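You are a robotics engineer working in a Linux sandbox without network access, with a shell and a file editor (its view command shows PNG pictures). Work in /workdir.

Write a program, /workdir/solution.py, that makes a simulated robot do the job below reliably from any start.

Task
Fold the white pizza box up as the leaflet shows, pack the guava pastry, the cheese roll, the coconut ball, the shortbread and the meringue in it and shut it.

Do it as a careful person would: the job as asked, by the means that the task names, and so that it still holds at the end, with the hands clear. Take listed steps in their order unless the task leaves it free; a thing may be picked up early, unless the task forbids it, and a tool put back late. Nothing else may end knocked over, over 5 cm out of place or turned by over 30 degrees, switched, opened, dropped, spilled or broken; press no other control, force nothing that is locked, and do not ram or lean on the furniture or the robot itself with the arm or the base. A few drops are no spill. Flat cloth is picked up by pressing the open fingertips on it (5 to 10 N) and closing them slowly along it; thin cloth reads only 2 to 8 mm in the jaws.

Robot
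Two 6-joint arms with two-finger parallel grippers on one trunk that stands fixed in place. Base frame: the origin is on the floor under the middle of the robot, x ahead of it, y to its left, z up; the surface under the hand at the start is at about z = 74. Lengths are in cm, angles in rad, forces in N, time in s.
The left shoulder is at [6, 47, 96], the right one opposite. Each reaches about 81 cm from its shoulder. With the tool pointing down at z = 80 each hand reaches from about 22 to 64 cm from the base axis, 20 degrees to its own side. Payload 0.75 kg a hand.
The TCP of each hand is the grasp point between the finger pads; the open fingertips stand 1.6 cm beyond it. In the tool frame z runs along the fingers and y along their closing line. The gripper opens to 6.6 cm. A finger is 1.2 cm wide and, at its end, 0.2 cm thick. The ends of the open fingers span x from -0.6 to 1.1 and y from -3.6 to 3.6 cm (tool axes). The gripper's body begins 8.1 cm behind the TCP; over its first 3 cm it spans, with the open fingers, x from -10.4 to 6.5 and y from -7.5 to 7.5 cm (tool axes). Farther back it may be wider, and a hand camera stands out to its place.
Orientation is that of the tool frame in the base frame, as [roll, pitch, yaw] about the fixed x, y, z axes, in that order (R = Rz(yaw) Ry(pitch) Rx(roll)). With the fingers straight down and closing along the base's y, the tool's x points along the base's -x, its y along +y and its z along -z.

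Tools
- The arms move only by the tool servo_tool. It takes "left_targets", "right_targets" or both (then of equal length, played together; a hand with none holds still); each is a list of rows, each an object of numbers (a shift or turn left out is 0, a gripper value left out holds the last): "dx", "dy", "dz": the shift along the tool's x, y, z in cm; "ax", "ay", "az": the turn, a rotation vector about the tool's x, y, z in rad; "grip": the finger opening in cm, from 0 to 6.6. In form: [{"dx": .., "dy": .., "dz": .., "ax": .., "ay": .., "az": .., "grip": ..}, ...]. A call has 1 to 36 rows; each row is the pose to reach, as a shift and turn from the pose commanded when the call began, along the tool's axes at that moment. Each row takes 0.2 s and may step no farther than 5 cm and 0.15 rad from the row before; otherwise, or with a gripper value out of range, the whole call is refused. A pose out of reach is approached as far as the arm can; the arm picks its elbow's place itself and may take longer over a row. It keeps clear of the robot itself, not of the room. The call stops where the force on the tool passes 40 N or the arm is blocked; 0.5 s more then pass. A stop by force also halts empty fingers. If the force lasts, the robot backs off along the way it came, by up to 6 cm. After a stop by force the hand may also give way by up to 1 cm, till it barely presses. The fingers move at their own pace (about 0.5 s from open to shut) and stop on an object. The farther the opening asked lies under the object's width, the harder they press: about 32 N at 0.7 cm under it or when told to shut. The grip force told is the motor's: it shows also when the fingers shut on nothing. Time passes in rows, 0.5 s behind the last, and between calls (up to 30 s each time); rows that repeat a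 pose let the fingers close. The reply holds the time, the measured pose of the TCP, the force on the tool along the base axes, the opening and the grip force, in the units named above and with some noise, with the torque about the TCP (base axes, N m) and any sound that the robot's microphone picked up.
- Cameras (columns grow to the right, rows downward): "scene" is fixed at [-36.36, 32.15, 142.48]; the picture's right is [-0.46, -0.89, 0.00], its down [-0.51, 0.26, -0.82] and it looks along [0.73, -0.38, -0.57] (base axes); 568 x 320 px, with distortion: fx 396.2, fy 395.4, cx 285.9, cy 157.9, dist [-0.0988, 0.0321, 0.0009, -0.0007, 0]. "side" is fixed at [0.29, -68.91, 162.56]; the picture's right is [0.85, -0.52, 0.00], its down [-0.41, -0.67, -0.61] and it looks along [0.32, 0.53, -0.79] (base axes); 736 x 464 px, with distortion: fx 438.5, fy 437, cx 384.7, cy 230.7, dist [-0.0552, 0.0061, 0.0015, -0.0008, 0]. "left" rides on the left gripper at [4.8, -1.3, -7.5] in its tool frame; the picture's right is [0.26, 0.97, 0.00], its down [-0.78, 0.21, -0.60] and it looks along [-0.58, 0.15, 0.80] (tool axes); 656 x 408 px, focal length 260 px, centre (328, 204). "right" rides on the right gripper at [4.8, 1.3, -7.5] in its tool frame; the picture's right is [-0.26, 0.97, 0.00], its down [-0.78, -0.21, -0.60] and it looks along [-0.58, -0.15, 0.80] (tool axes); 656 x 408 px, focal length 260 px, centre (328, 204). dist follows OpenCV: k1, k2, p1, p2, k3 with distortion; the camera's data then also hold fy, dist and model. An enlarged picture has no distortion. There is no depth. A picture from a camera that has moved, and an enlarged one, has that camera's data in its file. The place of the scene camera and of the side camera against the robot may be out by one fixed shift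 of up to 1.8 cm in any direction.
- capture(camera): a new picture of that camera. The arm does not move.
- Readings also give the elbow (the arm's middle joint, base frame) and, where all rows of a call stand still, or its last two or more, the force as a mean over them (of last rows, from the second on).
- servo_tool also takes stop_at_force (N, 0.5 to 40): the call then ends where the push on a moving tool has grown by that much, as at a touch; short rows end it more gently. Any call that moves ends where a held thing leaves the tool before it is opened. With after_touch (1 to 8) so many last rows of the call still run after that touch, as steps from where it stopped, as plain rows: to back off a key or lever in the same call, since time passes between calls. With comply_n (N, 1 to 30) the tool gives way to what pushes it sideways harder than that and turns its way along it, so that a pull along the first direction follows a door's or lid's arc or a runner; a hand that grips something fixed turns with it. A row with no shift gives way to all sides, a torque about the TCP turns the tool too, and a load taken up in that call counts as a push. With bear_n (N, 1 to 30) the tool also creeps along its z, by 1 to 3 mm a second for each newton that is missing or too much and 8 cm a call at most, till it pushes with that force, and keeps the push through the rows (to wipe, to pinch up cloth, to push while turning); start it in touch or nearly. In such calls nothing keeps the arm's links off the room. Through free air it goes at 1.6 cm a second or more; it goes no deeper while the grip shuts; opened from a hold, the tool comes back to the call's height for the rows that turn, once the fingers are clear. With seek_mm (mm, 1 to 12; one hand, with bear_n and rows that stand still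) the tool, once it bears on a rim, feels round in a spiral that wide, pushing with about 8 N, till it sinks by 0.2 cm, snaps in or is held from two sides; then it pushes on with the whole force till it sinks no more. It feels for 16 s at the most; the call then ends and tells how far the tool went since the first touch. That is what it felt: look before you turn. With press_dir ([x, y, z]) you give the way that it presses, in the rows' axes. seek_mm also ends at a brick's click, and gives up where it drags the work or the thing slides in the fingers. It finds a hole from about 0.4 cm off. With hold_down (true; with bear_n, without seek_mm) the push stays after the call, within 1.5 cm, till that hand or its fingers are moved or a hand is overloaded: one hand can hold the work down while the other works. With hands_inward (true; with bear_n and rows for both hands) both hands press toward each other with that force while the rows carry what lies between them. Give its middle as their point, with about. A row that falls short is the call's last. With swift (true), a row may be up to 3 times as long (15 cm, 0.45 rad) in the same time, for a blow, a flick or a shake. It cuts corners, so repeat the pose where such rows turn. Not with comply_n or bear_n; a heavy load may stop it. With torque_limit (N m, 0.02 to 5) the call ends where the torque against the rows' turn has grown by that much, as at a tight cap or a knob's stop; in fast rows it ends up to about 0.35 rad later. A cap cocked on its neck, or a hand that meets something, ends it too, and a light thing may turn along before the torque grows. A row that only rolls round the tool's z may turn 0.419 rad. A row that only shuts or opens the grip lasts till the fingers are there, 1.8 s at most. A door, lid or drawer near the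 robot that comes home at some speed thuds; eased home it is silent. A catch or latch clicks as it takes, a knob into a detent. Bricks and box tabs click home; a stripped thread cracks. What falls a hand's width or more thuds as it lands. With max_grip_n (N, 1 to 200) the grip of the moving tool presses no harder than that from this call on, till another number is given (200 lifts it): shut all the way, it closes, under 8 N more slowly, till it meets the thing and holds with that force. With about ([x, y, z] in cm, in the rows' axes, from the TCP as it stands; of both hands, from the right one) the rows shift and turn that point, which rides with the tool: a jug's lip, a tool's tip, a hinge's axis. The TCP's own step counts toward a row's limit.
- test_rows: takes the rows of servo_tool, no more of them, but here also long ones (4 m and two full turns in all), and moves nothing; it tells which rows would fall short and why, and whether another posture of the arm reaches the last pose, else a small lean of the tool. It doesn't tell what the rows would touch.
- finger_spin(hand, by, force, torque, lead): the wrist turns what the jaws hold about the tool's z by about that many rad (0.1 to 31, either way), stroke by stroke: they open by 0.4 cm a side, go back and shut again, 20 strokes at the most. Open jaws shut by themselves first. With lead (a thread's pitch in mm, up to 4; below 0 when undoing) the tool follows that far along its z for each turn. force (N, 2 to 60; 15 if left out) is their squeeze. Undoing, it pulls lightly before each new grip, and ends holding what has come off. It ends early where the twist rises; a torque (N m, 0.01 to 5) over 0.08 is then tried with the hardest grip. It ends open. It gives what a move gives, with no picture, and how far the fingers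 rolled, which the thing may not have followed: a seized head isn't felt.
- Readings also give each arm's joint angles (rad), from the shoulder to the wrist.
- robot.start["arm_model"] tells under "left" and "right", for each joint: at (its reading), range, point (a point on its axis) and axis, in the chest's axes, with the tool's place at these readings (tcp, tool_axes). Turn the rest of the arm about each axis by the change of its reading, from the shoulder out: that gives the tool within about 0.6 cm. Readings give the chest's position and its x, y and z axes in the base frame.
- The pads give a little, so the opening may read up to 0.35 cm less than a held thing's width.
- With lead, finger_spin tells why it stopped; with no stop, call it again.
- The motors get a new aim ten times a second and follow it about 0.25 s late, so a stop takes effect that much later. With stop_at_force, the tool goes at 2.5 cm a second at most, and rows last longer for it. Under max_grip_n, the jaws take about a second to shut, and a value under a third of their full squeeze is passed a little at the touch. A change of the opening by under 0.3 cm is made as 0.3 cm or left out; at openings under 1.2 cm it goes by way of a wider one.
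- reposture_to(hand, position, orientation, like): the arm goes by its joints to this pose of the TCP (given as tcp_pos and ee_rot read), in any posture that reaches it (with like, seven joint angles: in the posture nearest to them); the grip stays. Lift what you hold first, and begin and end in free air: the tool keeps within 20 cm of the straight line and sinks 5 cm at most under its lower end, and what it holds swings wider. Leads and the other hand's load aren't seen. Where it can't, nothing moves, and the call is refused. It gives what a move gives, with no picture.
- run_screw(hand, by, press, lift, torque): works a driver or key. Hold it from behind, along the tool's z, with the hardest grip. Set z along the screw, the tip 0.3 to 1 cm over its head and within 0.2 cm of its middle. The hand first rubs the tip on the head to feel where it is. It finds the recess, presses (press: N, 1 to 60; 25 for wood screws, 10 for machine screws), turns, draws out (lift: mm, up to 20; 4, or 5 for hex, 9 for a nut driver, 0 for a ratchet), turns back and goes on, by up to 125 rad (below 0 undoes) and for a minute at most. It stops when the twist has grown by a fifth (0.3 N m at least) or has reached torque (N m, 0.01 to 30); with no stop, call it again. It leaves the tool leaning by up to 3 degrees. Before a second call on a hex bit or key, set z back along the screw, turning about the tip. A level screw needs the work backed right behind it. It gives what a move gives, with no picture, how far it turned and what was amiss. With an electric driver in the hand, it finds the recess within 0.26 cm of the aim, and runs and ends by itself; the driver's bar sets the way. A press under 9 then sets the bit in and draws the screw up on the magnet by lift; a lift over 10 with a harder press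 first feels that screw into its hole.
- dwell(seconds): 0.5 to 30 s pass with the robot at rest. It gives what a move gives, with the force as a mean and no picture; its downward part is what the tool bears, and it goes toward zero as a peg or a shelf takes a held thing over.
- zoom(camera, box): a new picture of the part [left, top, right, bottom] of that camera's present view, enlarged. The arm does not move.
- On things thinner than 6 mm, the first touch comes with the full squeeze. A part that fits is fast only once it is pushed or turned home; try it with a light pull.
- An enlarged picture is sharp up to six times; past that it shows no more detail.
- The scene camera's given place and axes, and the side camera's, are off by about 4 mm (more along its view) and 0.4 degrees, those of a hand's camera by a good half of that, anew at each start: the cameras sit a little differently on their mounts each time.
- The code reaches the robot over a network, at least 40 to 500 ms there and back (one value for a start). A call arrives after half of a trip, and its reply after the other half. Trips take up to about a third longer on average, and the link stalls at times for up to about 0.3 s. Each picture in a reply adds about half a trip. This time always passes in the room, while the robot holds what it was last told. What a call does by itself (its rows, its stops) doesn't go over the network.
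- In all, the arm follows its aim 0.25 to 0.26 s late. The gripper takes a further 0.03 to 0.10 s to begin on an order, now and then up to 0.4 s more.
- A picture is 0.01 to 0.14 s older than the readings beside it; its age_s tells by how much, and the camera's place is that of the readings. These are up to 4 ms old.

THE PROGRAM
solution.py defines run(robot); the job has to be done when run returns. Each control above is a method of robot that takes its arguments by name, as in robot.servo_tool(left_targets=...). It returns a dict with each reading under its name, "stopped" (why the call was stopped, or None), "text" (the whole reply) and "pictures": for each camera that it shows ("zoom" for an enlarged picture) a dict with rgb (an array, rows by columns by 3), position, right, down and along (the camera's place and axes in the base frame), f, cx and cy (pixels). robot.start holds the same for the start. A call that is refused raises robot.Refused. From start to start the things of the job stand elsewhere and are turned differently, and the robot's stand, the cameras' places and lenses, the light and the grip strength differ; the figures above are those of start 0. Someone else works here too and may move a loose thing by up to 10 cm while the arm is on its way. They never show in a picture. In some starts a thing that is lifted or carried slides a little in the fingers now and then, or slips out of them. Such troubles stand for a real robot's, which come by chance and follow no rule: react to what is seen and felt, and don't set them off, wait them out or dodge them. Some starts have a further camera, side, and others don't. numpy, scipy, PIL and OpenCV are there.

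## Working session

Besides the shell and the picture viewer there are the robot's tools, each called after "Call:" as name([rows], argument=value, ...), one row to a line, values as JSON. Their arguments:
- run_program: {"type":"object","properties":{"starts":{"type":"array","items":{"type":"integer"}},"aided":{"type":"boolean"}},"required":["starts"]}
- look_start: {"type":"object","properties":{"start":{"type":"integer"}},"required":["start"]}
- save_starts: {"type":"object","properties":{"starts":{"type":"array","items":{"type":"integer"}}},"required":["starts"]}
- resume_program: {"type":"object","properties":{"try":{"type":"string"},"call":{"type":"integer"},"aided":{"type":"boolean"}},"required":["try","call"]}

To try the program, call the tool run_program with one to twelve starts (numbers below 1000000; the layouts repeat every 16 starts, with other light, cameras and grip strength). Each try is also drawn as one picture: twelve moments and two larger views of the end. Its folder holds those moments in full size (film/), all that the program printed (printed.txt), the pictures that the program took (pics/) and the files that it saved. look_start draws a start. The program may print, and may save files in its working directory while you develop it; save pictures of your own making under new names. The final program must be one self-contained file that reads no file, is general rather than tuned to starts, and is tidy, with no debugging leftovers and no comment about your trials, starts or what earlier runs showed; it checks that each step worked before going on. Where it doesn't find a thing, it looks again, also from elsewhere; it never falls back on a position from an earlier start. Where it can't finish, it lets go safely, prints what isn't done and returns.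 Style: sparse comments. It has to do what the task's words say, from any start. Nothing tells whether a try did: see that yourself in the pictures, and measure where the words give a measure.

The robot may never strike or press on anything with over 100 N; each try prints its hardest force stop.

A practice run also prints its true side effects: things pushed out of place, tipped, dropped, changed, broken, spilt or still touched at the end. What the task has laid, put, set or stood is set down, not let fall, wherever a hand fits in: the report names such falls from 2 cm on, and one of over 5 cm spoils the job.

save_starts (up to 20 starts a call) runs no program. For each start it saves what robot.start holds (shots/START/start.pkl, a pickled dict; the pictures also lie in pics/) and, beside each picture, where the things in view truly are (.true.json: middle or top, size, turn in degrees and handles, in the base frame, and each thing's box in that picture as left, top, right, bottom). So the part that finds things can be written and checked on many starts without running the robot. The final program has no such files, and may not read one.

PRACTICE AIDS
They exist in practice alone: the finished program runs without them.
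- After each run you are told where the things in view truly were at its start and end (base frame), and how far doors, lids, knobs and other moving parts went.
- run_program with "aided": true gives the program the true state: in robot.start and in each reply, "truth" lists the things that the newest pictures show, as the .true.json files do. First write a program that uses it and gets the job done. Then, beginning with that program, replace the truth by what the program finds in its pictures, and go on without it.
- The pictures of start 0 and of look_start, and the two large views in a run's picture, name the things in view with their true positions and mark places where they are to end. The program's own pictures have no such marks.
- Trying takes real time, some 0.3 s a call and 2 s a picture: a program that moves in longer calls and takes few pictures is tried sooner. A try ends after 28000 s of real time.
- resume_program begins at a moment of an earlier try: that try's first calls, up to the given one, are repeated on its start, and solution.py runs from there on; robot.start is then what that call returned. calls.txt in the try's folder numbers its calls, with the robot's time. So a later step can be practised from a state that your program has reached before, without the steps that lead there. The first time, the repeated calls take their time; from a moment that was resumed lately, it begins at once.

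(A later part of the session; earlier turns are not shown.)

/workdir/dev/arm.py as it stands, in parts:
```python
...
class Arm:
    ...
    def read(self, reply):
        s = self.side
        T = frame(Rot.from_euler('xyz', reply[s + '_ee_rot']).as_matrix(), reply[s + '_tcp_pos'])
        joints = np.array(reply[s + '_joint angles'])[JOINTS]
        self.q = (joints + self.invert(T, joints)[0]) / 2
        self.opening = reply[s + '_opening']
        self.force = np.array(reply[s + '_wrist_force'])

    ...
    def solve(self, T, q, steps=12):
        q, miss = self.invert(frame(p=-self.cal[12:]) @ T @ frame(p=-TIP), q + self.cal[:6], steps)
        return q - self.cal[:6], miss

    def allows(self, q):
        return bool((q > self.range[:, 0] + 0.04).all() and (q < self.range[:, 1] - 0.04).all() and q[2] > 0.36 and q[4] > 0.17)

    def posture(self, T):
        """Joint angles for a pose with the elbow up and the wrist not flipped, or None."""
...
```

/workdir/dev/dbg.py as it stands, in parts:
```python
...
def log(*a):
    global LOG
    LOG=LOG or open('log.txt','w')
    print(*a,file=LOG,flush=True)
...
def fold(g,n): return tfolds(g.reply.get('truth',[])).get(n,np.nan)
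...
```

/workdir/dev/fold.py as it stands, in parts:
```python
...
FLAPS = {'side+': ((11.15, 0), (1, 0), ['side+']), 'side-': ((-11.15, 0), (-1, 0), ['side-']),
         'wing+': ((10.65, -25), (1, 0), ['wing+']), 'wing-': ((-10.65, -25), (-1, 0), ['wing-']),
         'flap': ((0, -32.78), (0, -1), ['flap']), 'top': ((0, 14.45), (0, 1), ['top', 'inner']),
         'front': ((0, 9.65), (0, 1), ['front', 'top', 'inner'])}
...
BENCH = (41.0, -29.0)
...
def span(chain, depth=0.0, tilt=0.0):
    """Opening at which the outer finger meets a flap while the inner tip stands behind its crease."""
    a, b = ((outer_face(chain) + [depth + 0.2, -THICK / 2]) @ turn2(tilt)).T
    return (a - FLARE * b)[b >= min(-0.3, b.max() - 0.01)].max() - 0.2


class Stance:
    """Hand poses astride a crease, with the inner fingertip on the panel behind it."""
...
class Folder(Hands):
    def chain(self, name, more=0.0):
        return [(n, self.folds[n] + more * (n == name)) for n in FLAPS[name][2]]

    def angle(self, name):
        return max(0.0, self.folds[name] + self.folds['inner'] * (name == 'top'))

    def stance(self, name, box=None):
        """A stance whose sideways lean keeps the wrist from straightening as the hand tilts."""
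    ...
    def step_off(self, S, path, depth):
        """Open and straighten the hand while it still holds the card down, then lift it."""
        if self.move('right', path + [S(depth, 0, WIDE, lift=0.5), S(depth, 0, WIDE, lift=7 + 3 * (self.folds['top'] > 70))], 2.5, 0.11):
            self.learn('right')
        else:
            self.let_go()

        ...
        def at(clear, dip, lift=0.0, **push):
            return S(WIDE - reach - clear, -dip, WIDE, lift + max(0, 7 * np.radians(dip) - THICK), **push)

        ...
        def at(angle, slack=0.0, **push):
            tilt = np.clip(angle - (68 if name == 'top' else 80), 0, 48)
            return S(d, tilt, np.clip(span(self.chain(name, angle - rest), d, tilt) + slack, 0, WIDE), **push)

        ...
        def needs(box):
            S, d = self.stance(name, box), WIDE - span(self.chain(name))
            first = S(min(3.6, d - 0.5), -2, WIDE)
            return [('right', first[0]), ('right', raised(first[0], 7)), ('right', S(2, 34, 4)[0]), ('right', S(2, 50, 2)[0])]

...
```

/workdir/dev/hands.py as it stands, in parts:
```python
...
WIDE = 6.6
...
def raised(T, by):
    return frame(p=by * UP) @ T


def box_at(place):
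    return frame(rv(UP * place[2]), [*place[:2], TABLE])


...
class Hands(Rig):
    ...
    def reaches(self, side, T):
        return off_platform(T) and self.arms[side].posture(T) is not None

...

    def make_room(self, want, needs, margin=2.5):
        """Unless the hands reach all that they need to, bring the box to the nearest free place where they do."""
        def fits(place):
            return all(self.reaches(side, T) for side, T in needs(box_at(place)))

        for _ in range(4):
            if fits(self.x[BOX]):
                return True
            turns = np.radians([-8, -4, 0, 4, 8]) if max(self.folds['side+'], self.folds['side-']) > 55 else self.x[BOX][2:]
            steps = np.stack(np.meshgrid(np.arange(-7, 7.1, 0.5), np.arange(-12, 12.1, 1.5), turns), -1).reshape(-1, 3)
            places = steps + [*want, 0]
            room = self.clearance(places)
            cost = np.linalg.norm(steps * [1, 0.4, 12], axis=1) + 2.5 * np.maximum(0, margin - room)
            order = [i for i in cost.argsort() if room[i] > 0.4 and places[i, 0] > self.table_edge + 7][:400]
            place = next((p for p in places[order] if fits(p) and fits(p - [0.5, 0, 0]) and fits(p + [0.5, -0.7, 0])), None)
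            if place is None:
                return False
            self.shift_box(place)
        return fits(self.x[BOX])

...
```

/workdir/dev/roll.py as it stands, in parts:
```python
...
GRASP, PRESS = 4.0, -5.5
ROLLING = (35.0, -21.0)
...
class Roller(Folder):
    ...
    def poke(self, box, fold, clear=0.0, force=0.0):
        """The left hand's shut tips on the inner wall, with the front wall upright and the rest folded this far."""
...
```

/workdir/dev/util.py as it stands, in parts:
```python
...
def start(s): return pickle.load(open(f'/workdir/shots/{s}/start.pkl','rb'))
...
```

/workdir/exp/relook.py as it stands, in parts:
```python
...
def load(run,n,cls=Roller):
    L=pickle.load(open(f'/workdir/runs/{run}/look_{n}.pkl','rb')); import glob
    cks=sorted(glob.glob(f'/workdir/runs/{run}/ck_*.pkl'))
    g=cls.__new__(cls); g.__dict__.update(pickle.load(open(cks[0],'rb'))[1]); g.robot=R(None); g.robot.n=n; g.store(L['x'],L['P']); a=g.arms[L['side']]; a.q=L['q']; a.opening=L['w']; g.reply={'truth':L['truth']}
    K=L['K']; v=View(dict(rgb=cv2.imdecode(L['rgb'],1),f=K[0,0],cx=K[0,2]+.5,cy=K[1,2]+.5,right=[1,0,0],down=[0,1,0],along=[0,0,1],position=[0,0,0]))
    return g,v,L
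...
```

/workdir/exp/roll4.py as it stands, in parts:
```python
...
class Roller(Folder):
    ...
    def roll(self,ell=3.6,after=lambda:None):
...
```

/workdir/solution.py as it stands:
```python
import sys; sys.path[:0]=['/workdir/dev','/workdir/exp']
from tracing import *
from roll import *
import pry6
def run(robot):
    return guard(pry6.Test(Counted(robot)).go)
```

```bash
cd /workdir; cat dev/fold.py dev/roll.py; cat dev/tracing.py; cat exp/pry6.py
```

```text
from hands import *

# name: (middle of the stroke on the crease, way out, panels that rise together)
FLAPS = {'side+': ((11.15, 0), (1, 0), ['side+']), 'side-': ((-11.15, 0), (-1, 0), ['side-']),
         'wing+': ((10.65, -25), (1, 0), ['wing+']), 'wing-': ((-10.65, -25), (-1, 0), ['wing-']),
         'flap': ((0, -32.78), (0, -1), ['flap']), 'top': ((0, 14.45), (0, 1), ['top', 'inner']),
         'front': ((0, 9.65), (0, 1), ['front', 'top', 'inner'])}
LENGTH = {'side': 4.8, 'wing': 4.05, 'flap': 4.12, 'front': 4.8, 'top': 0.69, 'inner': 4.58}
BENCH = (41.0, -29.0)
FLARE = 0.094
ELASTIC, SET = 16.5, 0.6


def turn2(degrees):
    c, s = np.cos(np.radians(degrees)), np.sin(np.radians(degrees))
    return np.array([[c, -s], [s, c]])


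def outer_face(chain):
    """Points along the lower face of hinged panels, given as (name, fold) from the first crease on."""
    root, angle, out = np.zeros(2), 0.0, []
    for name, fold in chain:
        angle, length = angle + max(fold, 0), LENGTH[name.strip('+-')]
        out.append(root + np.c_[np.linspace(0, length, 50), np.full(50, -THICK / 2)] @ turn2(angle).T)
        root = root + turn2(angle)[:, 0] * length
    return np.vstack(out)


def span(chain, depth=0.0, tilt=0.0):
    """Opening at which the outer finger meets a flap while the inner tip stands behind its crease."""
    a, b = ((outer_face(chain) + [depth + 0.2, -THICK / 2]) @ turn2(tilt)).T
    return (a - FLARE * b)[b >= min(-0.3, b.max() - 0.01)].max() - 0.2


class Stance:
    """Hand poses astride a crease, with the inner fingertip on the panel behind it."""

    def __init__(self, box, point, way, yaw=None, lean=0.0):
        self.box, self.point, self.way = box, np.array([*point, THICK]), np.array([*way, 0.0])
        self.yaw = (0 if way[1] else np.pi / 2) if yaw is None else yaw
        self.lean = lean

    def __call__(self, depth, tilt, opening, lift=0.0, down=0.0, inward=0.0, share=0.0, grip=None):
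        lean = np.radians(self.lean) * np.clip((tilt - 16) / 12, 0, 1)
        R = rv(np.cross(self.way, UP) * np.radians(tilt))
        half = R @ self.way * (opening / 2 + 0.2)
        foot = self.point - (depth + 0.2) * self.way + (lift + 0.5 * abs(lean)) * UP
        T = frame(R @ rv(self.way * lean) @ rv(UP * self.yaw) @ DOWN, foot + half)
        force = self.box[:3, :3] @ (-down * UP - inward * self.way)
        return (self.box @ T, opening if grip is None else grip,
                np.r_[force, np.cross(self.box[:3, :3] @ half * (share - 1), force)])

    def depth(self, arm):
        """How far behind the crease the inner fingertip stands."""
        tips = apply(inv(self.box) @ arm.pose(), [[0, s * (arm.opening / 2 + 0.2), 0] for s in (1, -1)])
        return ((self.point - tips) @ self.way).max() - 0.2


class Folder(Hands):
    def chain(self, name, more=0.0):
        return [(n, self.folds[n] + more * (n == name)) for n in FLAPS[name][2]]

    def angle(self, name):
        return max(0.0, self.folds[name] + self.folds['inner'] * (name == 'top'))

    def stance(self, name, box=None):
        """A stance whose sideways lean keeps the wrist from straightening as the hand tilts."""
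        best, arm = (-1, None), self.arms['right']
        for lean in (0, 15, -15):
            S = Stance(self.box() if box is None else box, *FLAPS[name][:2], lean=lean)
            postures = [arm.posture(S(2, tilt, 4.5)[0]) for tilt in (20, 25, 30, 35, 41, 50)]
            bend = min(0 if q is None else q[4] for q in postures)
            if bend > best[0] + 0.02:
                best = bend, S
            if bend > 0.26:
                break
        return best[1]

    def step_off(self, S, path, depth):
        """Open and straighten the hand while it still holds the card down, then lift it."""
        if self.move('right', path + [S(depth, 0, WIDE, lift=0.5), S(depth, 0, WIDE, lift=7 + 3 * (self.folds['top'] > 70))], 2.5, 0.11):
            self.learn('right')
        else:
            self.let_go()

    def seat(self, S, reach):
        """Slide the outer fingertip along the table to a flat flap's edge, and rock until the inner one bears."""
        def at(clear, dip, lift=0.0, **push):
            return S(WIDE - reach - clear, -dip, WIDE, lift + max(0, 7 * np.radians(dip) - THICK), **push)

        ok = self.move('right', [at(0.5, 3.8, k) for k in (6, 1.2, 0.15)] + [at(0.5, 3.8, down=8, share=1)]
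                       + [at(k, 3.8, down=8, inward=5, share=1) for k in (0.1, -0.35)], 1.5)
        axis = S.box[:3, :3] @ np.cross(S.way, UP)
        for dip in np.arange(3.0, -1.5, -0.35):
            ok = ok and self.move('right', [at(-0.35, dip, down=17, inward=2, share=0.5)])
            self.note('seat')
            if not ok or axis @ self.reply['right_ft_torque'] < -0.05:
                break
        return ok, -dip

    def pry(self, name, most=44, squeeze=5.0):
        """Pinch a low flap's edge against the card behind its crease, and tilt the hand to raise it.

        Gives the least and the most that it may have been bent to."""
        S, arm, rest = self.stance(name), self.arms['right'], self.angle(name)
        reach = 5.65 if name == 'front' else span(self.chain(name))
        d, tilt = WIDE - 0.45 - reach, -1.0
        if rest < 6 and name != 'front':
            ok, tilt = self.seat(S, reach)
            d, w = WIDE - reach + 0.35, WIDE - 0.1
        else:
            way_in = [S(d - 1.5, tilt, WIDE, lift=k) for k in (9, 1.2)] if name == 'front' else [S(d, tilt, WIDE, lift=6)]
            ok = self.move('right', way_in + [S(d, tilt, WIDE, lift=k) for k in (1.1, 0.15)] + [S(d, tilt, WIDE, down=17)], 1.5)
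            w = reach + d
        lift = max(0, -7 * np.radians(tilt) - THICK)
        ok = ok and self.move('right', [S(d, tilt, w, lift, down=17, inward=2, share=0.5, grip=w - 1.9)] * 3, max_grip_n=squeeze)
        self.note('close')
        tilts = [t for t in (-1, 0.5, 2, 4, 6, 8.5, 11, 14, 17, 20, 23, 26, 30, 34, 38, 41, 44) if tilt + 0.5 < t <= most]
        held = ok and arm.opening > arm.grip + 0.3
        if held:
            w, d = arm.opening, S.depth(arm)
            ok = self.move('right', [S(d, t, w - t * (t + 2 * rest) / 2400, down=20, inward=8, grip=max(0, w - 2.8))
                                     for t in tilts], 1.0, 0.09)
            tilt = tilts[-1]
            self.note('tilt')
        stayed = ok and arm.opening > arm.grip + 0.3
        d = S.depth(arm)
        self.step_off(S, [S(d, tilt * 0.6, min(WIDE, arm.opening + 1), down=12), S(d, 0, WIDE, down=12)], d)
        return rest + most * stayed, rest + 1.8 * most * held

    def sweep(self, name, top):
        """Close the outer finger on a raised flap, whose edge slides up it as the flap bends over."""
        S, rest = self.stance(name), self.angle(name)
        d = min(4.2 if top > 140 else 3.6, WIDE - 0.5 - span(self.chain(name)))

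        def at(angle, slack=0.0, **push):
            tilt = np.clip(angle - (68 if name == 'top' else 80), 0, 48)
            return S(d, tilt, np.clip(span(self.chain(name, angle - rest), d, tilt) + slack, 0, WIDE), **push)

        angles = np.linspace(rest, top, int((top - rest) / 7) + 2)
        self.move('right', [S(d, 0, WIDE, lift=k) for k in (6, 1.2, 0.1)] + [S(d, 0, WIDE, down=19, inward=3)]
                  + [at(a, down=21, inward=4) for a in angles] + [at(top, down=23, inward=4)] * 8 * (top > 140), 2, 0.11, max_grip_n=13)
        self.note(f'sweep {d:.1f} {top:.0f}')
        self.step_off(S, [at(a, 0.2, down=15) for a in np.linspace(min(top, 145), 85, 5)[1:]] + [S(d, 0, WIDE, down=12)], d)
        return top - 30, top + 10

    def flatten(self, name):
        """Lay a raised flap right over onto the card behind its crease."""
        S = self.stance(name)
        d = min(4.7, WIDE - 0.4 - span(self.chain(name)))
        arc = [(20, 6.3), (35, 5.5), (45, 4.0), (45, 3.0), (45, 1.9)]
        ok = self.move('right', [S(d, 0, WIDE, lift=7), S(d, 0, WIDE, lift=1.2), S(d, 0, WIDE, lift=0.1), S(d, 0, WIDE, down=19, inward=3)]
                       + [S(d, *p, down=20, inward=3) for p in arc], 2, 0.11, max_grip_n=15)
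        self.note(f'flatten {d:.1f}')
        self.step_off(S, [S(d, *p, down=15) for p in arc[-2::-1]] + [S(d, 0, WIDE, down=12)], d)
        return 125, 165

    def lookout(self, name):
        """Where the hand stands to look at a flap."""
        depth, lift = (6.5, 10) if name == 'front' else (4.5, 8) if name == 'top' else (2.5, 8)
        return Stance(self.box(), *FLAPS[name][:2])(depth, 0, WIDE, lift=lift)[0]

    def judge(self, name, low, high):
        """See where a flap has come to rest."""
        angles = np.linspace(low, high + 2, int((high - low) / 9) + 2)
        guesses = [{name: a} for a in angles]
        if name == 'front':
            guesses = [{'front': a, 'top': t, **{e: max(self.folds[e], 56 + a / 3) for e in ('fear+', 'fear-')}}
                       for a in angles for t in (self.folds['top'], self.folds['top'] - 9)]
        if name.startswith('side') and high > 76:
            for ear in ('fear', 'bear'):
                self.expect(ear + name[-1], -5, 4)
        self.hop('right', self.lookout(name), WIDE, 10 if name == 'front' else 7)
        self.see('right', guesses, 1.3)

    def crease(self, name, enough, top=133):
        """Bend a flap again and again until it stays up at the angle wanted."""
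        def needs(box):
            S, d = self.stance(name, box), WIDE - span(self.chain(name))
            first = S(min(3.6, d - 0.5), -2, WIDE)
            return [('right', first[0]), ('right', raised(first[0], 7)), ('right', S(2, 34, 4)[0]), ('right', S(2, 50, 2)[0])]

        deep = 0
        for _ in range(10):
            if self.angle(name) >= enough - 5 * deep:
                return
            if not self.make_room(BENCH, needs):
                raise Unfinished(f'there is no room to fold the {name}')
            if np.linalg.norm(gap(self.lookout(name), self.arms['right'].pose()) * [1, 1, 0.5, 9, 9, 9]) > 3.5:
                self.stand_over('right', lambda: self.lookout(name), height=10 if self.folds['top'] > 30 else 8)
                continue
            before = self.angle(name)
            if name == 'front':
                peaks = self.pry(name, 48 if before < 15 else 42)
            elif before < 30:
                peaks = self.pry(name)
            elif before < 58:
                peaks = self.sweep(name, 133)
            else:
                peaks, deep = self.flatten(name) if name != 'side' + name[-1] else self.sweep(name, top), deep + 1
            self.note('up')
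            self.judge(name, *np.maximum(before, SET * (np.array(peaks) - ELASTIC)))
        raise Unfinished(f'the {name} does not stay up')

    def tuck_ear(self, name):
        """With one fingertip planted inside the corner, swing the other round it, taking the ear along."""
        sx, sy = (1 if name[-1] == '+' else -1), (1 if name[0] == 'f' else -1)

        def at(box, swing, opening, **more):
            way = (sx * np.sin(np.radians(swing)), sy * np.cos(np.radians(swing)))
            return Stance(box, (sx * 9.8, sy * 5.7), way, -np.radians(swing) * sx * sy)(0, 5, opening, **more)

        arc = ((40, 6.6), (20, 6.0), (0, 5.2), (-20, 4.2), (-32, 3.2), (-38, 2.3))
        for _ in range(4):
            if self.folds[name] > 55:
                return
            if not self.make_room(BENCH, lambda box: [('right', at(box, *p)[0]) for p in arc[::5]]):
                raise Unfinished(f'there is no room to fold the {name}')
            self.stand_over('right', lambda: at(self.box(), *arc[0], lift=7)[0])
            B, before = self.box(), self.folds[name]
            ok = self.move('right', [at(B, *arc[0], lift=1), at(B, *arc[0], lift=0.1)] + [at(B, *p, down=18) for p in arc[:1] + arc], 2, 0.11, max_grip_n=200)
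            self.note('ear')
            if ok and self.move('right', [at(B, *arc[-2], down=16), at(B, -10, 5.5, down=14), at(B, -10, 5.5, lift=0.7), at(B, -10, WIDE, lift=7)], 2.5, 0.125):
                self.learn('right')
            else:
                self.let_go()
            side = 'side' + name[-1]
            self.expect(side, min(self.folds[side], 69), 5)
            self.see('right', [{name: a} for a in (64, 52, 40, before)])
        raise Unfinished(f'the {name} does not stay in')
from fold import *

GRASP, PRESS = 4.0, -5.5
ROLLING = (35.0, -21.0)
PARK = {'right': frame(upright(0), (30, -48, 102)), 'left': frame(upright(-60), (33, 18, 98))}


class Roller(Folder):
    def park(self, side):
        self.hop(side, PARK[side], WIDE, 20)

    def learn_left(self):
        """Look at the box from several sides with the left hand, to learn that arm's errors."""
        self.park('right')
        self.park('left')
        good = 0
        for p, yaw, lean, toward in (((-2, 18, 21), -90, 5, 110), ((-4, 13, 16), -20, 15, 120), ((-4, 8, 14), 60, 32, 120),
                                     ((-5, 13, 12), -90, 25, 115), ((-5, 12, 12), -150, 25, 115), ((-5, 9, 12), -90, 35, 120)):
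            T = self.box() @ frame(upright(yaw, lean, toward), p)
            if self.reaches('left', T):
                self.hop('left', T, WIDE, 14)
                view = self.shot('left')
                good += self.best_fit('left', view, [self.x]) if good else self.search('left', view, 12, False)
                self.note('learn', 'left')
        self.park('left')
        if good < 2:
            raise Unfinished('the left hand does not see the box')

    def poke(self, box, fold, clear=0.0, force=0.0):
        """The left hand's shut tips on the inner wall, with the front wall upright and the rest folded this far."""
        share = self.folds['top'] / max(1.0, self.folds['top'] + self.folds['inner'])
        top = min(fold * share, 95) if share > 0.5 else max(self.folds['top'], fold - 130)
        F = panel_frames({'front': 88, 'top': top, 'inner': fold - top})['inner']
        normal = -F[:3, 2]
        R = upright(-90, np.interp(fold, [60, 135], [42, 28]), np.interp(fold, [60, 135], [115, 128]))
        off = THICK / 2 + abs(normal @ R[:, :2]) @ [0.5, 0.2] + clear
        T = frame(R, apply(F, [PRESS, 18.9, 0]) + off * normal)
        return box @ T, 0.0, np.r_[box[:3, :3] @ (-force * normal), 0, 0, 0]

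    def roll_in(self, up=85.0):
        B, rest = self.box(), self.folds['front']
        S, left = Stance(B, (GRASP, 9.65), (0, 1)), self.arms['left']
        d = min(2.6, WIDE - 0.45 - span(self.chain('front')))
        curl = [(n, self.folds[n]) for n in ('top', 'inner')]

        def hold(depth, tilt, front=up, **more):
            return S(depth, tilt, min(WIDE, span([('front', front)] + curl, depth, tilt) - 0.1), **more)

        self.hop('right', S(d, 0, WIDE, lift=10)[0], WIDE, 10)
        self.move('right', [S(d, 0, WIDE, lift=1.2), S(d, 0, WIDE, lift=0.1), S(d, 0, WIDE, down=19, inward=3)]
                  + [hold(d, np.interp(a, [rest, rest + 15, up], [0, 8, 9]), a, down=20, inward=4)
                     for a in np.linspace(rest, up, 9)], 2, max_grip_n=15)
        self.note('raised')
        self.move('right', [hold(d, t, down=20, inward=4) for t in (10, 20, 30, 40, 47)], 2, 0.09)
        self.note('tilted')
        self.hop('left', self.poke(B, 45, 6)[0], 0, 16)
        self.note('near', 'left')
        self.move('left', [self.poke(B, 45, 1)] + [self.poke(B, f, force=2) for f in (55, 65, 75, 85)], 0.8)
        self.note('poke 85', 'left')
        for attempt in range(4):
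            for low in ((98, 102, 106, 110, 112) if attempt == 0 else (108, 111, 114, 114)):
                self.move('left', [self.poke(B, low, force=4)] * 2 + [self.poke(B, 88 + 0.65 * (low - 98))] * 2, 0.8)
                self.note(f'dither {low}', 'left')
            self.move('left', [self.poke(B, f, force=4) for f in (105, 112, 120, 120)], 0.6)
            self.note('poke 120', 'left')
            if self.error('left')[2] < 0.6:
                break
        self.finish(B, S, d, hold)

    def finish(self, B, S, d, hold):
        left = self.arms['left']
        self.move('right', [hold(d, 47, lift=0.4)] + [hold(*p, 83, lift=0.5) for p in ((3.7, 42), (4.7, 32), (5.6, 18), (6.0, 6), (6.1, 0))]
                  + [hold(6.1, 0, down=15)], 1.5, 0.09)
        self.note('regrasp')
        self.move('left', [self.poke(B, f, force=6) for f in (130, 140)], 0.6)
        self.note('poke 140', 'left')
        self.move('right', [hold(k, 0, 89, lift=0.7) for k in (6.1, 5.3, 4.5, 3.8, 3.3)], 0.6, max_grip_n=200)
        self.note('closing')
        T = left.pose(left.aim)
        self.move('left', [(T @ frame(p=[0, 0, -by]), 0) for by in (1, 9)])
        self.note('left off', 'left')
        for k, t in ((2.4, 0), (1.8, 2), (1.4, 3), (1.1, 4), (0.9, 5)):
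            self.move('right', [hold(k, t, 90, lift=0.6)], 0.4)
            self.note(f'close {k}')
        self.move('right', [hold(0.9, 5, 90, lift=0.6, grip=0)] * 4, 0.4)
        self.note('squeezed')
        self.move('right', [S(1.2, 0, 1.8, lift=0.8), S(2, 0, 3.5, lift=1), S(3.5, 0, 6.6, lift=1), S(3.5, 0, 6.6, lift=10)], 2)
        self.note('free')
        self.park('left')

    def ready_to_roll(self):
        def needs(box):
            S = Stance(box, (GRASP, 9.65), (0, 1))
            return ([('right', S(*p, lift=h)[0]) for *p, h in ((2.6, 0, WIDE, 10), (2.6, 0, WIDE, 0), (2.6, 47, 5, 0), (0.9, 5, 1, 0))]
                    + [('left', self.poke(box, *p)[0]) for p in ((45, 6), (85, -1), (112, -1), (140, -1), (140, 3))])

        if not self.make_room(ROLLING, needs):
            raise Unfinished('there is no room to roll the front wall in')
        self.learn_left()
        self.stand_over('right', lambda: self.lookout('front'), height=11)
from dbg import *
import dbg
def traced(cls):
    class T(cls):
        def note(s,tag,side='right'): dbg._state(s,tag,side); s.keep()
        def keep(s):
            if isinstance(s.robot,Counted):
                d={k:v for k,v in s.__dict__.items() if k not in('robot','seen','reply','shots')}
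                pickle.dump((s.robot.n,d),open(f'ck_{s.robot.n}.pkl','wb'))
        def best_fit(s,side,view,guesses,*a):
            x0=s.x.copy(); P0=s.P.copy(); ok=super().best_fit(side,view,guesses,*a); f=s.seen[1]; tr=s.reply.get('truth',[]); b=tbox(tr); tf=tfolds(tr)
            if f:
                fo=dict(zip(FOLDS,f['x'][FOLD])); e=f['x'][BOX]-b[0] if b else np.zeros(3)
                log(f'   {"ok" if ok else "NO"} {side[0]} #{s.robot.n} n{f["count"]} s{f["share"]:.2f} u{f["surprise"]:.0f} at({f["x"][BOX][0]:.1f} {f["x"][BOX][1]:.1f} {np.degrees(f["x"][BOX][2]):.1f}) off({e[0]:.1f} {e[1]:.1f} {np.degrees(e[2]):.1f})',' '.join(f'{k}={v:.0f}'+(f'!{tf[k]:.0f}' if k in tf and abs(tf[k]-v)>3 else '') for k,v in fo.items() if abs(v-x0[FOLD][FOLDS.index(k)])>1.5 or P0[FOLD,FOLD][FOLDS.index(k)].max()>9 or abs(tf.get(k,v)-v)>3))
            else: log('   NO fit')
            pickle.dump(dict(side=side,rgb=cv2.imencode('.jpg',view.rgb,[cv2.IMWRITE_JPEG_QUALITY,97])[1],K=view.K,x=x0,P=P0,q=s.arms[side].q,w=s.arms[side].opening,truth=tr,guesses=guesses),open(f'look_{s.robot.n}.pkl','wb'))
            return ok
    return T
def guard(f):
    import traceback; t=time.time(); log('begin',time.strftime('%T'))
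    try: f()
    except Exception: log(traceback.format_exc()[-900:])
    log('end',time.strftime('%T'),round(time.time()-t),'cpu',round(time.process_time()))
from roll import *
from dbg import log,tfolds,tbox
class Test(Roller):
    def note(s,tag,side='right'):
        if tag=='seat': s.out.append('%.2f'%(s.box()[:3,:3]@np.cross([*FLAPS[s.name][1],0],UP)@s.reply['right_ft_torque'])+('!' if s.reply['stopped'] else ''))
        if tag in('close','tilt'): s.out.append(f'[w{s.arms[side].opening:.2f} f{tfolds(s.reply["truth"]).get(s.name,99):.0f} F{np.linalg.norm(s.arms[side].force):.0f}'+('!' if s.reply['stopped'] else '')+']')
    def trial(self,name):
        self.name=name
        def needs(box):
            S=self.stance(name,box); first=S(1.5,-2,WIDE)
            return [('right',first[0]),('right',raised(first[0],7))]+[('right',S(2,t,5)[0]) for t in(17,22,27,32,44)]
        if not self.make_room(BENCH,needs): return log('TRIAL no room',name)
        for G in(5,5,7):
            self.stand_over('right',lambda:self.lookout(name)); lean=self.stance(name).lean
            self.out=[]
            try: self.pry(name,44,G)
            except OutOfReach as e: log('TRIAL',name,e,self.x[BOX],lean); return self.let_go()
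            a=tfolds(self.reply['truth'])
            log('TRIAL',name,G,'lean',lean,*self.out,'rest',[round(a.get(n,99)) for n in FLAPS[name][2]])
            for n in FLAPS[name][2]: self.expect(n,a.get(n,0),3)
            self.hop('right',self.lookout(name),WIDE,7); self.see(drift=1.5)
            if self.angle(name)>3: break
    def go(self):
        self.out=[]; self.survey()
        for i,n in enumerate(('side+','wing+','flap','wing-','side-','top')): self.trial(n)
```

```bash
cd /workdir; cat runs/038_start3/solution.py; cat dev/dbg.py; cat runs/037_start3/solution.py; ls runs | tail -30; ls shots
```

```text
import sys; sys.path[:0]=['/workdir/dev','/workdir/exp']
from tracing import *
from roll import *
import pry4
def run(robot):
    if robot.start['clock']<1:
        return guard(pry4.Test(Counted(robot)).go)
    g=restore(robot,'037_start3','251',traced(Roller))
    def go():
        B=g.box(); S=Stance(B,(GRASP,9.65),(0,1)); left,right=g.arms['left'],g.arms['right']
        g.expect('top',60,3); g.expect('inner',0,3); d=2.6
        def hold(depth,tilt,front=85,**more): return S(depth,tilt,min(WIDE,span([('front',front),('top',70)],depth,tilt)-0.1),**more)
        g.move('right',[hold(d,47,lift=0.4)]+[hold(*p,83,lift=0.5) for p in((3.7,42),(4.7,32),(5.6,18),(6.0,6),(6.1,0))]+[hold(6.1,0,down=15)],1.5,0.09); g.note('regrasp')
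        g.move('left',[g.poke(B,f,force=5) for f in(130,138)],0.6); g.note('poke 140','left')
        g.move('right',[hold(k,0,89,lift=0.35) for k in(6.1,5.3,4.5,3.8,3.3)],0.6,max_grip_n=200); g.note('closing')
        T=left.pose(left.aim); g.move('left',[(T@frame(p=[0,0,-by]),0) for by in(1,9)]); g.note('left off','left')
        for k in range(14):
            w=right.opening
            if w<1.05: break
            t=(5,8,2)[k%3]
            g.move('right',[S(w-0.3,t,w,lift=0.2,grip=max(0,w-1.0))]*3,0.6); g.note(f'sq {t}')
        g.move('right',[S(0.75,5,right.opening,lift=0.3,grip=0)]*5); g.note('squeezed')
        g.move('right',[S(1.0,3,right.opening+.5,lift=0.4)]*3); g.note('eased')
        g.move('right',[S(1.2,0,2,lift=0.8),S(2,0,3.5,lift=1),S(3.5,0,6.6,lift=1),S(3.5,0,6.6,lift=10)],2); g.note('free')
        g.park('left')
        g.hop('right',B@frame(upright(-90,25,-90),(0,-2,10)),WIDE,11); g.picture('right')
    guard(go)
from rig import *
import pickle
from PIL import Image
np.set_printoptions(precision=2,suppress=True,linewidth=200)
NAMES={'front wall':'front','wall top':'top','inner wall':'inner','back wall':'back','lid':'lid','lid flap':'flap','left side':'side+','right side':'side-','left front ear':'fear+','right front ear':'fear-','left back ear':'bear+','right back ear':'bear-','left lid wing':'wing+','right lid wing':'wing-'}
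def tbox(truth):
    for t in truth:
        if t['name']=='white pizza box': return np.array([*t['centre'][:2],np.radians((t['yaw']%360)-180)]),t['centre'][2],t['tilt']
    return None
def tfolds(truth): return {NAMES[t['name'][16:]]:t['now'] for t in truth if 'now' in t and t['name'][16:] in NAMES}
def draw(view,pose,folds={},k=1):
    im=cv2.resize(view.rgb,None,fx=k,fy=k,interpolation=cv2.INTER_CUBIC)
    idx,loc,uv,n,kind=visible_edges(view,pose,folds)
    for p,c in zip(uv,kind): cv2.circle(im,(int((p[0]+.5)*k*8-4),int((p[1]+.5)*k*8-4)),6,[(255,0,0),(0,0,255),(255,0,255)][c],-1,cv2.LINE_AA,3)
    return im
LOG=None
def log(*a):
    global LOG
    LOG=LOG or open('log.txt','w')
    print(*a,file=LOG,flush=True)
def state(g,tag='',side='right'):
    tr=g.reply.get('truth',[]); b=tbox(tr); B=g.box(); a=g.arms[side]
    log(f'{tag:10s} t={g.reply["clock"]:.0f} tip',apply(inv(B),a.pose()[:3,3]),'err',B[:3,:3].T@g.error(side)[:3],'F',B[:3,:3].T@a.force,'w',a.opening,g.reply[side+'_grip_force'],
        'box',b and (b[0][:2],round(np.degrees(b[0][2])),b[1],b[2]),{k:v for k,v in tfolds(tr).items() if abs(v)>0.5},[l for l in g.reply['text'].split('\n') if 'sound' in l or 'heard' in l or 'click' in l] or '')
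def snap(g,cam,at,half=16,name=None):
    v=View(g.robot.start['pictures'][cam]) if not hasattr(g,'cams') else g.cams[cam]
    p=apply(g.box(),at); u=v.project(v.pose,p); r=v.K[0,0]*half/np.linalg.norm(p-v.pose[:3,3]); ry=r*v.h/v.w
    return g.robot.zoom(camera=cam,box=[int(max(0,u[0]-r)),int(max(0,u[1]-ry)),int(min(v.w,u[0]+r)),int(min(v.h,u[1]+ry))])
def hand(g,p,yaw=0,tilt=(0,0,0)):
    return g.box()@frame(rv(np.radians(tilt))@rv([0,0,np.radians(yaw)])@DOWN,p)
def calibrate(g,truth):
    g.x[BOX]=tbox(truth)[0]
    for k,(p,yaw,tilt) in enumerate((([0,-4,18],0,(0,0,0)),([-2,-12,12],90,(0,0,0)),([-6,0,8],90,(10,25,0)),([4,8,9],-90,(-15,-15,0)),([-4,-4,8],0,(0,0,0)))):
        g.travel('right',hand(g,p,yaw,tilt),6.6)
        v=g.picture('right')
        if k==0: log('mount',g.fit_mount('right',v),g.x[6:9])
        ok=g.look('right',v); f=g.seen[1]
        log(ok,f['count'],round(f['share'],2),round(f['surprise'],1),'dq',np.degrees(g.x[:6]),g.x[6:9],g.x[14:15],g.x[BOX],'qerr',np.degrees(g.arms['right'].q-g.arms['right'].aim),g.arms['right'].way,g.error('right')[:3])

class Counted:
    def __init__(s,robot,n=0): s._r=robot; s.n=n; s.start=robot.start; s.Refused=robot.Refused
    def __getattr__(s,k):
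        f=getattr(s._r,k)
        def call(**kw):
            s.n+=1
            return f(**kw)
        return call
def ckpt(g,name):
    d={k:v for k,v in g.__dict__.items() if k not in('robot','seen')}
    d.setdefault('cams',{c:View(p) for c,p in g.robot.start['pictures'].items() if c in CAM})
    pickle.dump((g.robot.n,d),open(f'ck_{name}.pkl','wb')); log('CKPT',name,'call',g.robot.n)
def restore(robot,run,name,cls=None):
    import glob
    n,d=pickle.load(open(glob.glob(f'/workdir/runs/{run}*/ck_{name}.pkl')[0],'rb'))
    cls=cls or Rig; g=cls.__new__(cls); g.__dict__.update(d); g.robot=Counted(robot,n); g.store(g.x,g.P); return g
def state(g,tag='',side='right'):
    tr=g.reply.get('truth',[]); b=tbox(tr); B=g.box(); a=g.arms[side]; T=inv(B)@a.pose()
    known={'clock','chest position','chest axes'}
    extra=[l for l in g.reply['text'].split('\n') if not l.startswith(('left_','right_','clock','chest','right joints','left joints'))]
    log(f'{tag:9s} #{getattr(g.robot,"n",0)} tips',apply(T,[0,a.opening/2,0]),apply(T,[0,-a.opening/2,0]),'err',(B[:3,:3].T@g.error(side)[:3]).round(1),'F',(B[:3,:3].T@a.force).round(0),'w',a.opening,g.reply[side+'_grip_force'],
        'box',b and (*b[0][:2].tolist(),round(np.degrees(b[0][2])),b[1],b[2]),{k:round(v,1) for k,v in tfolds(tr).items() if abs(v)>0.25},extra or '')
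def state(g,tag='',side='right'):
    tr=g.reply.get('truth',[]); b=tbox(tr); B=g.box(); a=g.arms[side]; T=inv(B)@a.pose()
    extra=[l[:70] for l in g.reply['text'].split('\n') if not l.startswith(('left_','right_','clock','chest','right joints','left joints','stops so far'))]
    log(f'{tag:9s} #{getattr(g.robot,"n",0)} t{g.reply["clock"]:.0f} tips',apply(T,[0.,a.opening/2,0]),apply(T,[0.,-a.opening/2,0]),'err',(B[:3,:3].T@g.error(side)[:3]).round(1),'F',(B[:3,:3].T@a.force).round(0),'w',a.opening,g.reply[side+'_grip_force'],
        'box',b and (*b[0][:2].tolist(),round(np.degrees(b[0][2])),b[1],b[2]),{k:round(v,1) for k,v in tfolds(tr).items() if abs(v)>0.25},extra or '')
def pinch(g,c,u,a,w,back=0.5,z=0.28,grip=None,yaw=None,roll=0):
    """inner tip 'back' behind crease point c, outward direction u, tilt a"""
    u=np.array([*u,0.]); R=rv(np.cross(u,UP)*np.radians(a))
    p=np.array([*c,z])-back*u+R@u*w/2
    yaw=(0 if abs(u[1])>0.5 else 90) if yaw is None else yaw
    return g.box()@frame(R@rv(u*np.radians(roll))@rv([0,0,np.radians(yaw)])@DOWN,p),w if grip is None else grip
def sync(g):
    b=tbox(g.reply.get('truth',[]))
    if b: g.x[BOX][:2]=b[0][:2]+g.off if hasattr(g,'off') else b[0][:2]
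    if b and abs(g.x[BOX][2]-b[0][2])>0.01: g.x[BOX][2]=b[0][2]
def fold(g,n): return tfolds(g.reply.get('truth',[])).get(n,np.nan)
_state=state
def state(g,tag='',side='right'):
    _state(g,tag,side); save(g)
def save(g):
    if not hasattr(g,'cams'): g.cams={c:View(p) for c,p in g.robot.start['pictures'].items() if c in CAM}
    for v in g.cams.values(): v.rgb=None
    d={k:v for k,v in g.__dict__.items() if k not in('robot','seen','trace','reply')}
    pickle.dump((g.robot.n,d),open(f'ck_{g.robot.n}.pkl','wb'))
_restore=restore
def restore(robot,run,name,cls=None):
    g=_restore(robot,run,name,cls); g.reply=robot.start; return g
def corner(L,th):
    t=np.radians(th); return np.array([L*np.cos(t)+0.14*np.sin(t),0.14+L*np.sin(t)-0.14*np.cos(t)])
def stuck(L,d,th0,phi0,th):
    I=np.array([-d,0.28]); p=np.radians(phi0); s=(corner(L,th0)-I)@[-np.sin(p),np.cos(p)]
    v=corner(L,th)-I; phi=np.arctan2(v[1],v[0])-np.arcsin(s/np.linalg.norm(v))
    return np.degrees(phi),np.sqrt(v@v-s*s)-0.094*max(s,0)
SPOT={'side+':((11.15,0),(1,0),4.8),'side-':((-11.15,0),(-1,0),4.8),'wing+':((10.65,-25),(1,0),4.05),'wing-':((-10.65,-25),(-1,0),4.05),'flap':((0,-32.78),(0,-1),4.12),'inner':((0,15.14),(0,1),4.58)}
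def restore(robot,run,name,cls=None):
    g=_restore(robot,run,name,cls); g.reply=robot.start
    for a in g.arms.values():
        if not hasattr(a,'push'): a.push=np.zeros(6); a.led=np.zeros(6)
    return g
DATA=[]
def rec(g,side='right'):
    a=g.arms[side]
    DATA.append((a.aim+a.led+a.bias+a.band*a.way,a.q,a.force,np.array(g.reply[side+'_ft_torque']),a.chain(a.q)[1],a.way.copy(),a.push,g.reply['stopped']))
    pickle.dump(DATA,open('data.pkl','wb'))

def _state(g,tag='',side='right'):
    tr=g.reply.get('truth',[]); b=tbox(tr); B=g.box(); a=g.arms[side]; T=inv(B)@a.pose()
    extra=[l[:110] for l in g.reply['text'].split('\n') if l and not l.startswith(('left_','right_','clock','chest','right joints','left joints','stops so far'))]
    f=lambda v,n=1:'('+' '.join(f'{x:.{n}f}' for x in v)+')'
    log(f'{tag:9s} #{getattr(g.robot,"n",0)} t{g.reply["clock"]:.0f} {side[0]}',f(apply(T,[0.,a.opening/2,0])),f(apply(T,[0.,-a.opening/2,0])),'e'+f(B[:3,:3].T@g.error(side)[:3]),'F'+f(B[:3,:3].T@a.force,0),f'w{a.opening:.2f}/{g.reply[side+"_grip_force"]:.0f}',
        'box'+f([*b[0][:2],np.degrees(b[0][2]),b[1]-74.1,b[2]]) if b else '',' '.join(f'{k}={v:.0f}' for k,v in tfolds(tr).items() if abs(v)>2),*extra)
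import sys; sys.path[:0]=['/workdir/dev','/workdir/exp']
from tracing import *
from roll import *
def run(robot):
    g=traced(Roller)(Counted(robot))
    def go():
        g.survey()
        for n in('side+','side-'): g.crease(n,78,147)
        for n in('fear+','bear+','bear-','fear-'): g.tuck_ear(n)
        g.crease('top',73); g.crease('front',37)
        g.ready_to_roll(); g.roll_in()
        g.stand_over('right',lambda:g.lookout('front'),height=11)
    guard(go)
035_start3
035_start5
035_start8
036_start3
036_start5
036_start8
037_start11
037_start3
037_start5
037_start8
038_start3
039_start2
039_start3
039_start5
039_start8
040_start15
040_start18
040_start2
040_start6
040_start8
041_start2
041_start5
041_start6
041_start8
042_start21
042_start3
042_start5
042_start8
043_start21
043_start5
0
1
10
11
12
13
14
15
2
3
4
5
6
7
8
9
```

```bash
cd /workdir; python - <<'E'
import re
s=open('dev/fold.py').read()
a=s.index('    def stance(self, name, box=None):'); b=s.index('    def step_off(')
s=s[:a]+'''    def stance(self, name, box=None):
        """A stance whose sideways lean keeps the wrist from straightening as the hand tilts, or None."""
        best, arm = (0.19, None), self.arms['right']
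        for lean in (0, 12, -12, 20, -20):
            S = Stance(self.box() if box is None else box, *FLAPS[name][:2], lean=lean)
            q, bend = arm.posture(S(2, 0, 4.5)[0]), 1.0
            for tilt in range(14, 51, 4):
                if q is None or bend < best[0]:
                    break
                q, miss = arm.solve(S(2, tilt, 4.5)[0], q)
                bend = min(bend, q[4]) if miss < 0.1 and arm.allows(q) else 0
            if q is not None and bend > best[0]:
                best = bend + 0.02, S
            if best[0] > 0.28:
                break
        return best[1]

'''+s[b:]
open('dev/fold.py','w').write(s)
E
cat > exp/leanmap.py <<'E'
import sys; sys.path[:0]=['/workdir/dev']
from roll import *
import pickle,time
class R: start=pickle.load(open('shots/3/start.pkl','rb'))
g=Roller(R)
for name in('side+','wing+'):
  for th in(-20,-10,0,10):
    print(name,th)
    for x in(30,34,38,42,45):
        row=[]
        for y in(-36,-32,-28,-24,-20,-16,-13):
            S=g.stance(name,box_at([x,y,np.radians(th)]))
            row.append('  --' if S is None else '%4d'%S.lean)
        print('  ',x,*row)
E
time python exp/leanmap.py
```

```text
side+ -20
   30    0    0    0    0    0    0    0
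   34    0    0    0    0    0    0    0
   38    0    0    0    0    0    0    0
   42    0    0    0    0    0    0    0
   45    0    0    0    0    0    0    0
side+ -10
   30  -12    0    0    0    0    0    0
   34  -12    0    0    0    0    0    0
   38  -12    0    0    0    0    0    0
   42    0    0    0    0    0    0    0
   45    0    0    0    0    0    0   --
side+ 0
   30  -12  -12    0    0    0    0    0
   34  -12  -12    0    0    0    0    0
   38  -12  -12    0    0    0    0    0
   42  -12  -12    0    0    0    0    0
   45  -12  -12    0    0    0    0   --
side+ 10
   30  -20  -12  -12    0    0    0    0
   34  -12  -12  -12    0    0    0    0
   38  -12  -12  -12    0    0    0    0
   42  -12  -12  -12  -12    0    0   --
   45  -12  -12  -12  -12    0   --   --
wing+ -20
   30   --   --   --   --   --    0    0
   34   --   --   --   --  -12  -12  -12
   38   --   --  -20  -20  -20  -12    0
   42  -20  -20  -20  -12  -12    0    0
   45  -20  -20  -12  -12  -12    0    0
wing+ -10
   30   --   --   --   --   --  -12  -12
   34   --   --   --   --  -20  -20  -12
   38   --  -20  -20  -20  -20  -12  -12
   42  -20  -20  -20  -12  -12  -12  -12
   45  -20  -20  -12  -12  -12  -12  -12
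wing+ 0
   30   --   --   --   --   --  -20  -20
   34   --   --   --  -20  -20  -12  -12
   38  -20  -20  -20  -20  -20  -12  -12
   42  -20  -20  -20  -20  -12  -12  -12
   45  -20  -20  -20  -20  -12  -12  -12
wing+ 10
   30   --   --   --   --  -20  -20  -20
   34   --   --   --  -20  -20  -20  -12
   38   --  -20  -20  -20  -20  -12  -12
   42   --  -20  -20  -20  -20  -12  -12
   45   --  -20  -20  -20  -20  -12  -12
real	0m5.769s
user	0m5.707s
sys	0m0.087s
```

```bash
cd /workdir; cat > exp/leanmap2.py <<'E'
import sys; sys.path[:0]=['/workdir/dev']
from roll import *
import pickle,time
np.set_printoptions(precision=2,suppress=True,linewidth=200)
class R: start=pickle.load(open('shots/3/start.pkl','rb'))
g=Roller(R); arm=g.arms['right']; print(arm.range.T)
for yaw in(90,-90):
 for lean in(0,12,-12):
  S=Stance(box_at([40,-30,np.radians(10)]),*FLAPS['wing+'][:2],yaw=np.radians(yaw),lean=lean)
  q=arm.posture(S(2,0,4.5)[0]); out=[]
  for t in range(14,51,6):
    q,m=arm.solve(S(2,t,4.5)[0],q); out.append(q[3:].round(2))
  print(yaw,lean,*out)
E
time python exp/leanmap2.py
```

```text
[[-3.05 -1.82  0.03 -3.05 -1.83 -3.05]
 [ 3.05  1.22  3.11  3.05  2.2   3.05]]
90 0 [ 0.14  0.58 -2.  ] [ 0.27  0.43 -2.14] [ 0.55  0.29 -2.42] [ 1.15  0.21 -3.03] [ 1.9   0.25 -3.79] [ 2.29  0.38 -4.2 ] [ 2.46  0.54 -4.39]
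90 12 [ 0.14  0.58 -2.  ] [ 0.41  0.49 -2.29] [ 0.78  0.5  -2.71] [ 1.1   0.49 -3.06] [ 1.42  0.49 -3.41] [ 1.71  0.55 -3.73] [ 1.92  0.65 -3.99]
90 -12 [ 0.14  0.58 -2.  ] [ 0.09  0.38 -1.94] [-0.32  0.18 -1.49] [-1.71  0.07 -0.08] [-2.92  0.19  1.14] [-3.12  0.36  1.34] [-3.19  0.54  1.42]
-90 0 [0.14 0.58 1.13] [0.28 0.44 0.98] [0.56 0.3  0.7 ] [1.14 0.22 0.11] [ 1.85  0.26 -0.62] [ 2.24  0.38 -1.03] [ 2.43  0.54 -1.23]
-90 12 [0.14 0.58 1.13] [0.41 0.5  0.84] [0.78 0.51 0.43] [1.08 0.5  0.09] [ 1.4   0.5  -0.26] [ 1.68  0.56 -0.58] [ 1.89  0.65 -0.83]
-90 -12 [0.14 0.58 1.13] [0.11 0.39 1.18] [-0.27  0.18  1.59] [-1.66  0.06  3.  ] [-2.99  0.18  4.33] [-3.16  0.35  4.51] [-3.22  0.53  4.57]
real	0m0.461s
user	0m0.592s
sys	0m0.064s
```

```bash
cd /workdir; python - <<'E'
s=open('dev/fold.py').read()
s=s.replace('''        for lean in (0, 12, -12, 20, -20):
            S = Stance(self.box() if box is None else box, *FLAPS[name][:2], lean=lean)
''','''        for half_turns, lean in ((0, 0), (1, 0), (0, -12), (1, 12), (0, 12), (1, -12), (0, -20), (1, 20)):
            S = Stance(self.box() if box is None else box, *FLAPS[name][:2], lean=lean)
            S.yaw -= np.pi * half_turns
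''')
s=s.replace('''        return Stance(self.box(), *FLAPS[name][:2])(depth, 0, WIDE, lift=lift)[0]''','''        return (self.stance(name) or Stance(self.box(), *FLAPS[name][:2]))(depth, 0, WIDE, lift=lift)[0]''')
s=s.replace('''            S, d = self.stance(name, box), WIDE - span(self.chain(name))
            first = S(min(3.6, d - 0.5), -2, WIDE)
            return [('right', first[0]), ('right', raised(first[0], 7)), ('right', S(2, 34, 4)[0]), ('right', S(2, 50, 2)[0])]

        deep = 0
        for _ in range(10):
            if self.angle(name) >= enough - 5 * deep:
                return
            if not self.make_room(BENCH, needs):''','''        deep = 0
        for _ in range(10):
            if self.angle(name) >= enough - 5 * deep:
                return
            if not self.make_room(BENCH, lambda box: self.can_crease(name, box)):''').replace('''        def needs(box):
        deep = 0''','''        deep = 0''')
s=s.replace('''    def crease(self, name''','''    def can_crease(self, name, box):
        S = Stance(box, *FLAPS[name][:2])
        first = S(min(3.6, WIDE - 0.5 - span(self.chain(name))), -2, WIDE)[0]
        return all(self.reaches('right', T) for T in (first, raised(first, 7))) and self.stance(name, box) is not None

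    def crease(self, name''')
s=s.replace('''lambda box: [('right', at(box, *p)[0]) for p in arc[::5]]''','''lambda box: all(self.reaches('right', at(box, *p)[0]) for p in arc[::5])''')
open('dev/fold.py','w').write(s)
s=open('dev/hands.py').read()
s=s.replace('''    def make_room(self, want, needs, margin=2.5):''','''    def make_room(self, want, suits, margin=2.5):''')
s=s.replace('''            return all(self.reaches(side, T) for side, T in needs(box_at(place)))''','''            return suits(box_at(place))''')
open('dev/hands.py','w').write(s)
s=open('dev/roll.py').read()
s=s.replace('''        def needs(box):
            S = Stance(box, (GRASP, 9.65), (0, 1))
            return ([('right', S(*p, lift=h)[0]) for *p, h in ((2.6, 0, WIDE, 10), (2.6, 0, WIDE, 0), (2.6, 47, 5, 0), (0.9, 5, 1, 0))]
                    + [('left', self.poke(box, *p)[0]) for p in ((45, 6), (85, -1), (112, -1), (140, -1), (140, 3))])

        if not self.make_room(ROLLING, needs):''','''        def suits(box):
            S = Stance(box, (GRASP, 9.65), (0, 1))
            return (all(self.reaches('left', self.poke(box, *p)[0]) for p in ((45, 6), (85, -1), (112, -1), (140, -1), (140, 3)))
                    and all(self.reaches('right', S(*p, lift=h)[0]) for *p, h in ((2.6, 0, WIDE, 10), (2.6, 0, WIDE, 0), (2.6, 47, 5, 0))))

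        if not self.make_room(ROLLING, suits):''')
open('dev/roll.py','w').write(s)
s=open('exp/pry6.py').read()
a=s.index('        def needs(box):'); b=s.index('        for G in')
s=s[:a]+'''        if not self.make_room(BENCH,lambda box:self.can_crease(name,box)): return log('TRIAL no room',name)
'''+s[b:]
s=s.replace("lean=self.stance(name).lean","S=self.stance(name); lean=(S.lean,round(np.degrees(S.yaw)))")
open('exp/pry6.py','w').write(s)
s=open('exp/leanmap.py').read()
s=s.replace("'%4d'%S.lean","'%4d%s'%(S.lean,'*' if S.yaw<0 else ' ')").replace("'  --'","'  -- '")
open('exp/leanmap.py','w').write(s)
E
python exp/leanmap.py | tail -24; sed -n '/def can_crease/,/def tuck_ear/p' dev/fold.py | head -20
```

```text
wing+ -20
   30   --    --    --    --    --     0     0 
   34   20*   --    --    --   -12   -12   -12 
   38   12*   --   -20   -20   -20   -12     0 
   42   20*  -20   -20   -12   -12     0     0 
   45   12*  -20   -12   -12   -12     0     0 
wing+ -10
   30   20*   20*   --    --    --   -12   -12 
   34   12*   20*   --    --   -20   -20   -12 
   38   12*   20*  -20   -20   -20   -12   -12 
   42   12*   12*  -20   -12   -12   -12   -12 
   45   12*   12*  -12   -12   -12   -12   -12 
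wing+ 0
   30   12*   20*   20*   --    --   -20   -20 
   34   12*   12*   12*   20*  -20   -12   -12 
   38   12*   12*   12*   20*  -20   -12   -12 
   42   12*   12*   12*   12*  -12   -12   -12 
   45   12*   12*   12*   12*  -12   -12   -12 
wing+ 10
   30    0*   12*   12*   12*   20*  -20   -20 
   34    0*   12*   12*   12*   12*  -20   -12 
   38    0*   12*   12*   12*   12*  -12   -12 
   42    0*   12*   12*   12*   12*  -12   -12 
   45    0*    0*   12*   12*   12*  -12   -12 
    def can_crease(self, name, box):
        S = Stance(box, *FLAPS[name][:2])
        first = S(min(3.6, WIDE - 0.5 - span(self.chain(name))), -2, WIDE)[0]
        return all(self.reaches('right', T) for T in (first, raised(first, 7))) and self.stance(name, box) is not None

    def crease(self, name, enough, top=133):
        """Bend a flap again and again until it stays up at the angle wanted."""
        deep = 0
        for _ in range(10):
            if self.angle(name) >= enough - 5 * deep:
                return
            if not self.make_room(BENCH, lambda box: self.can_crease(name, box)):
                raise Unfinished(f'there is no room to fold the {name}')
            if np.linalg.norm(gap(self.lookout(name), self.arms['right'].pose()) * [1, 1, 0.5, 9, 9, 9]) > 3.5:
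                self.stand_over('right', lambda: self.lookout(name), height=10 if self.folds['top'] > 30 else 8)
                continue
            before = self.angle(name)
            if name == 'front':
                peaks = self.pry(name, 48 if before < 15 else 42)
            elif before < 30:
```

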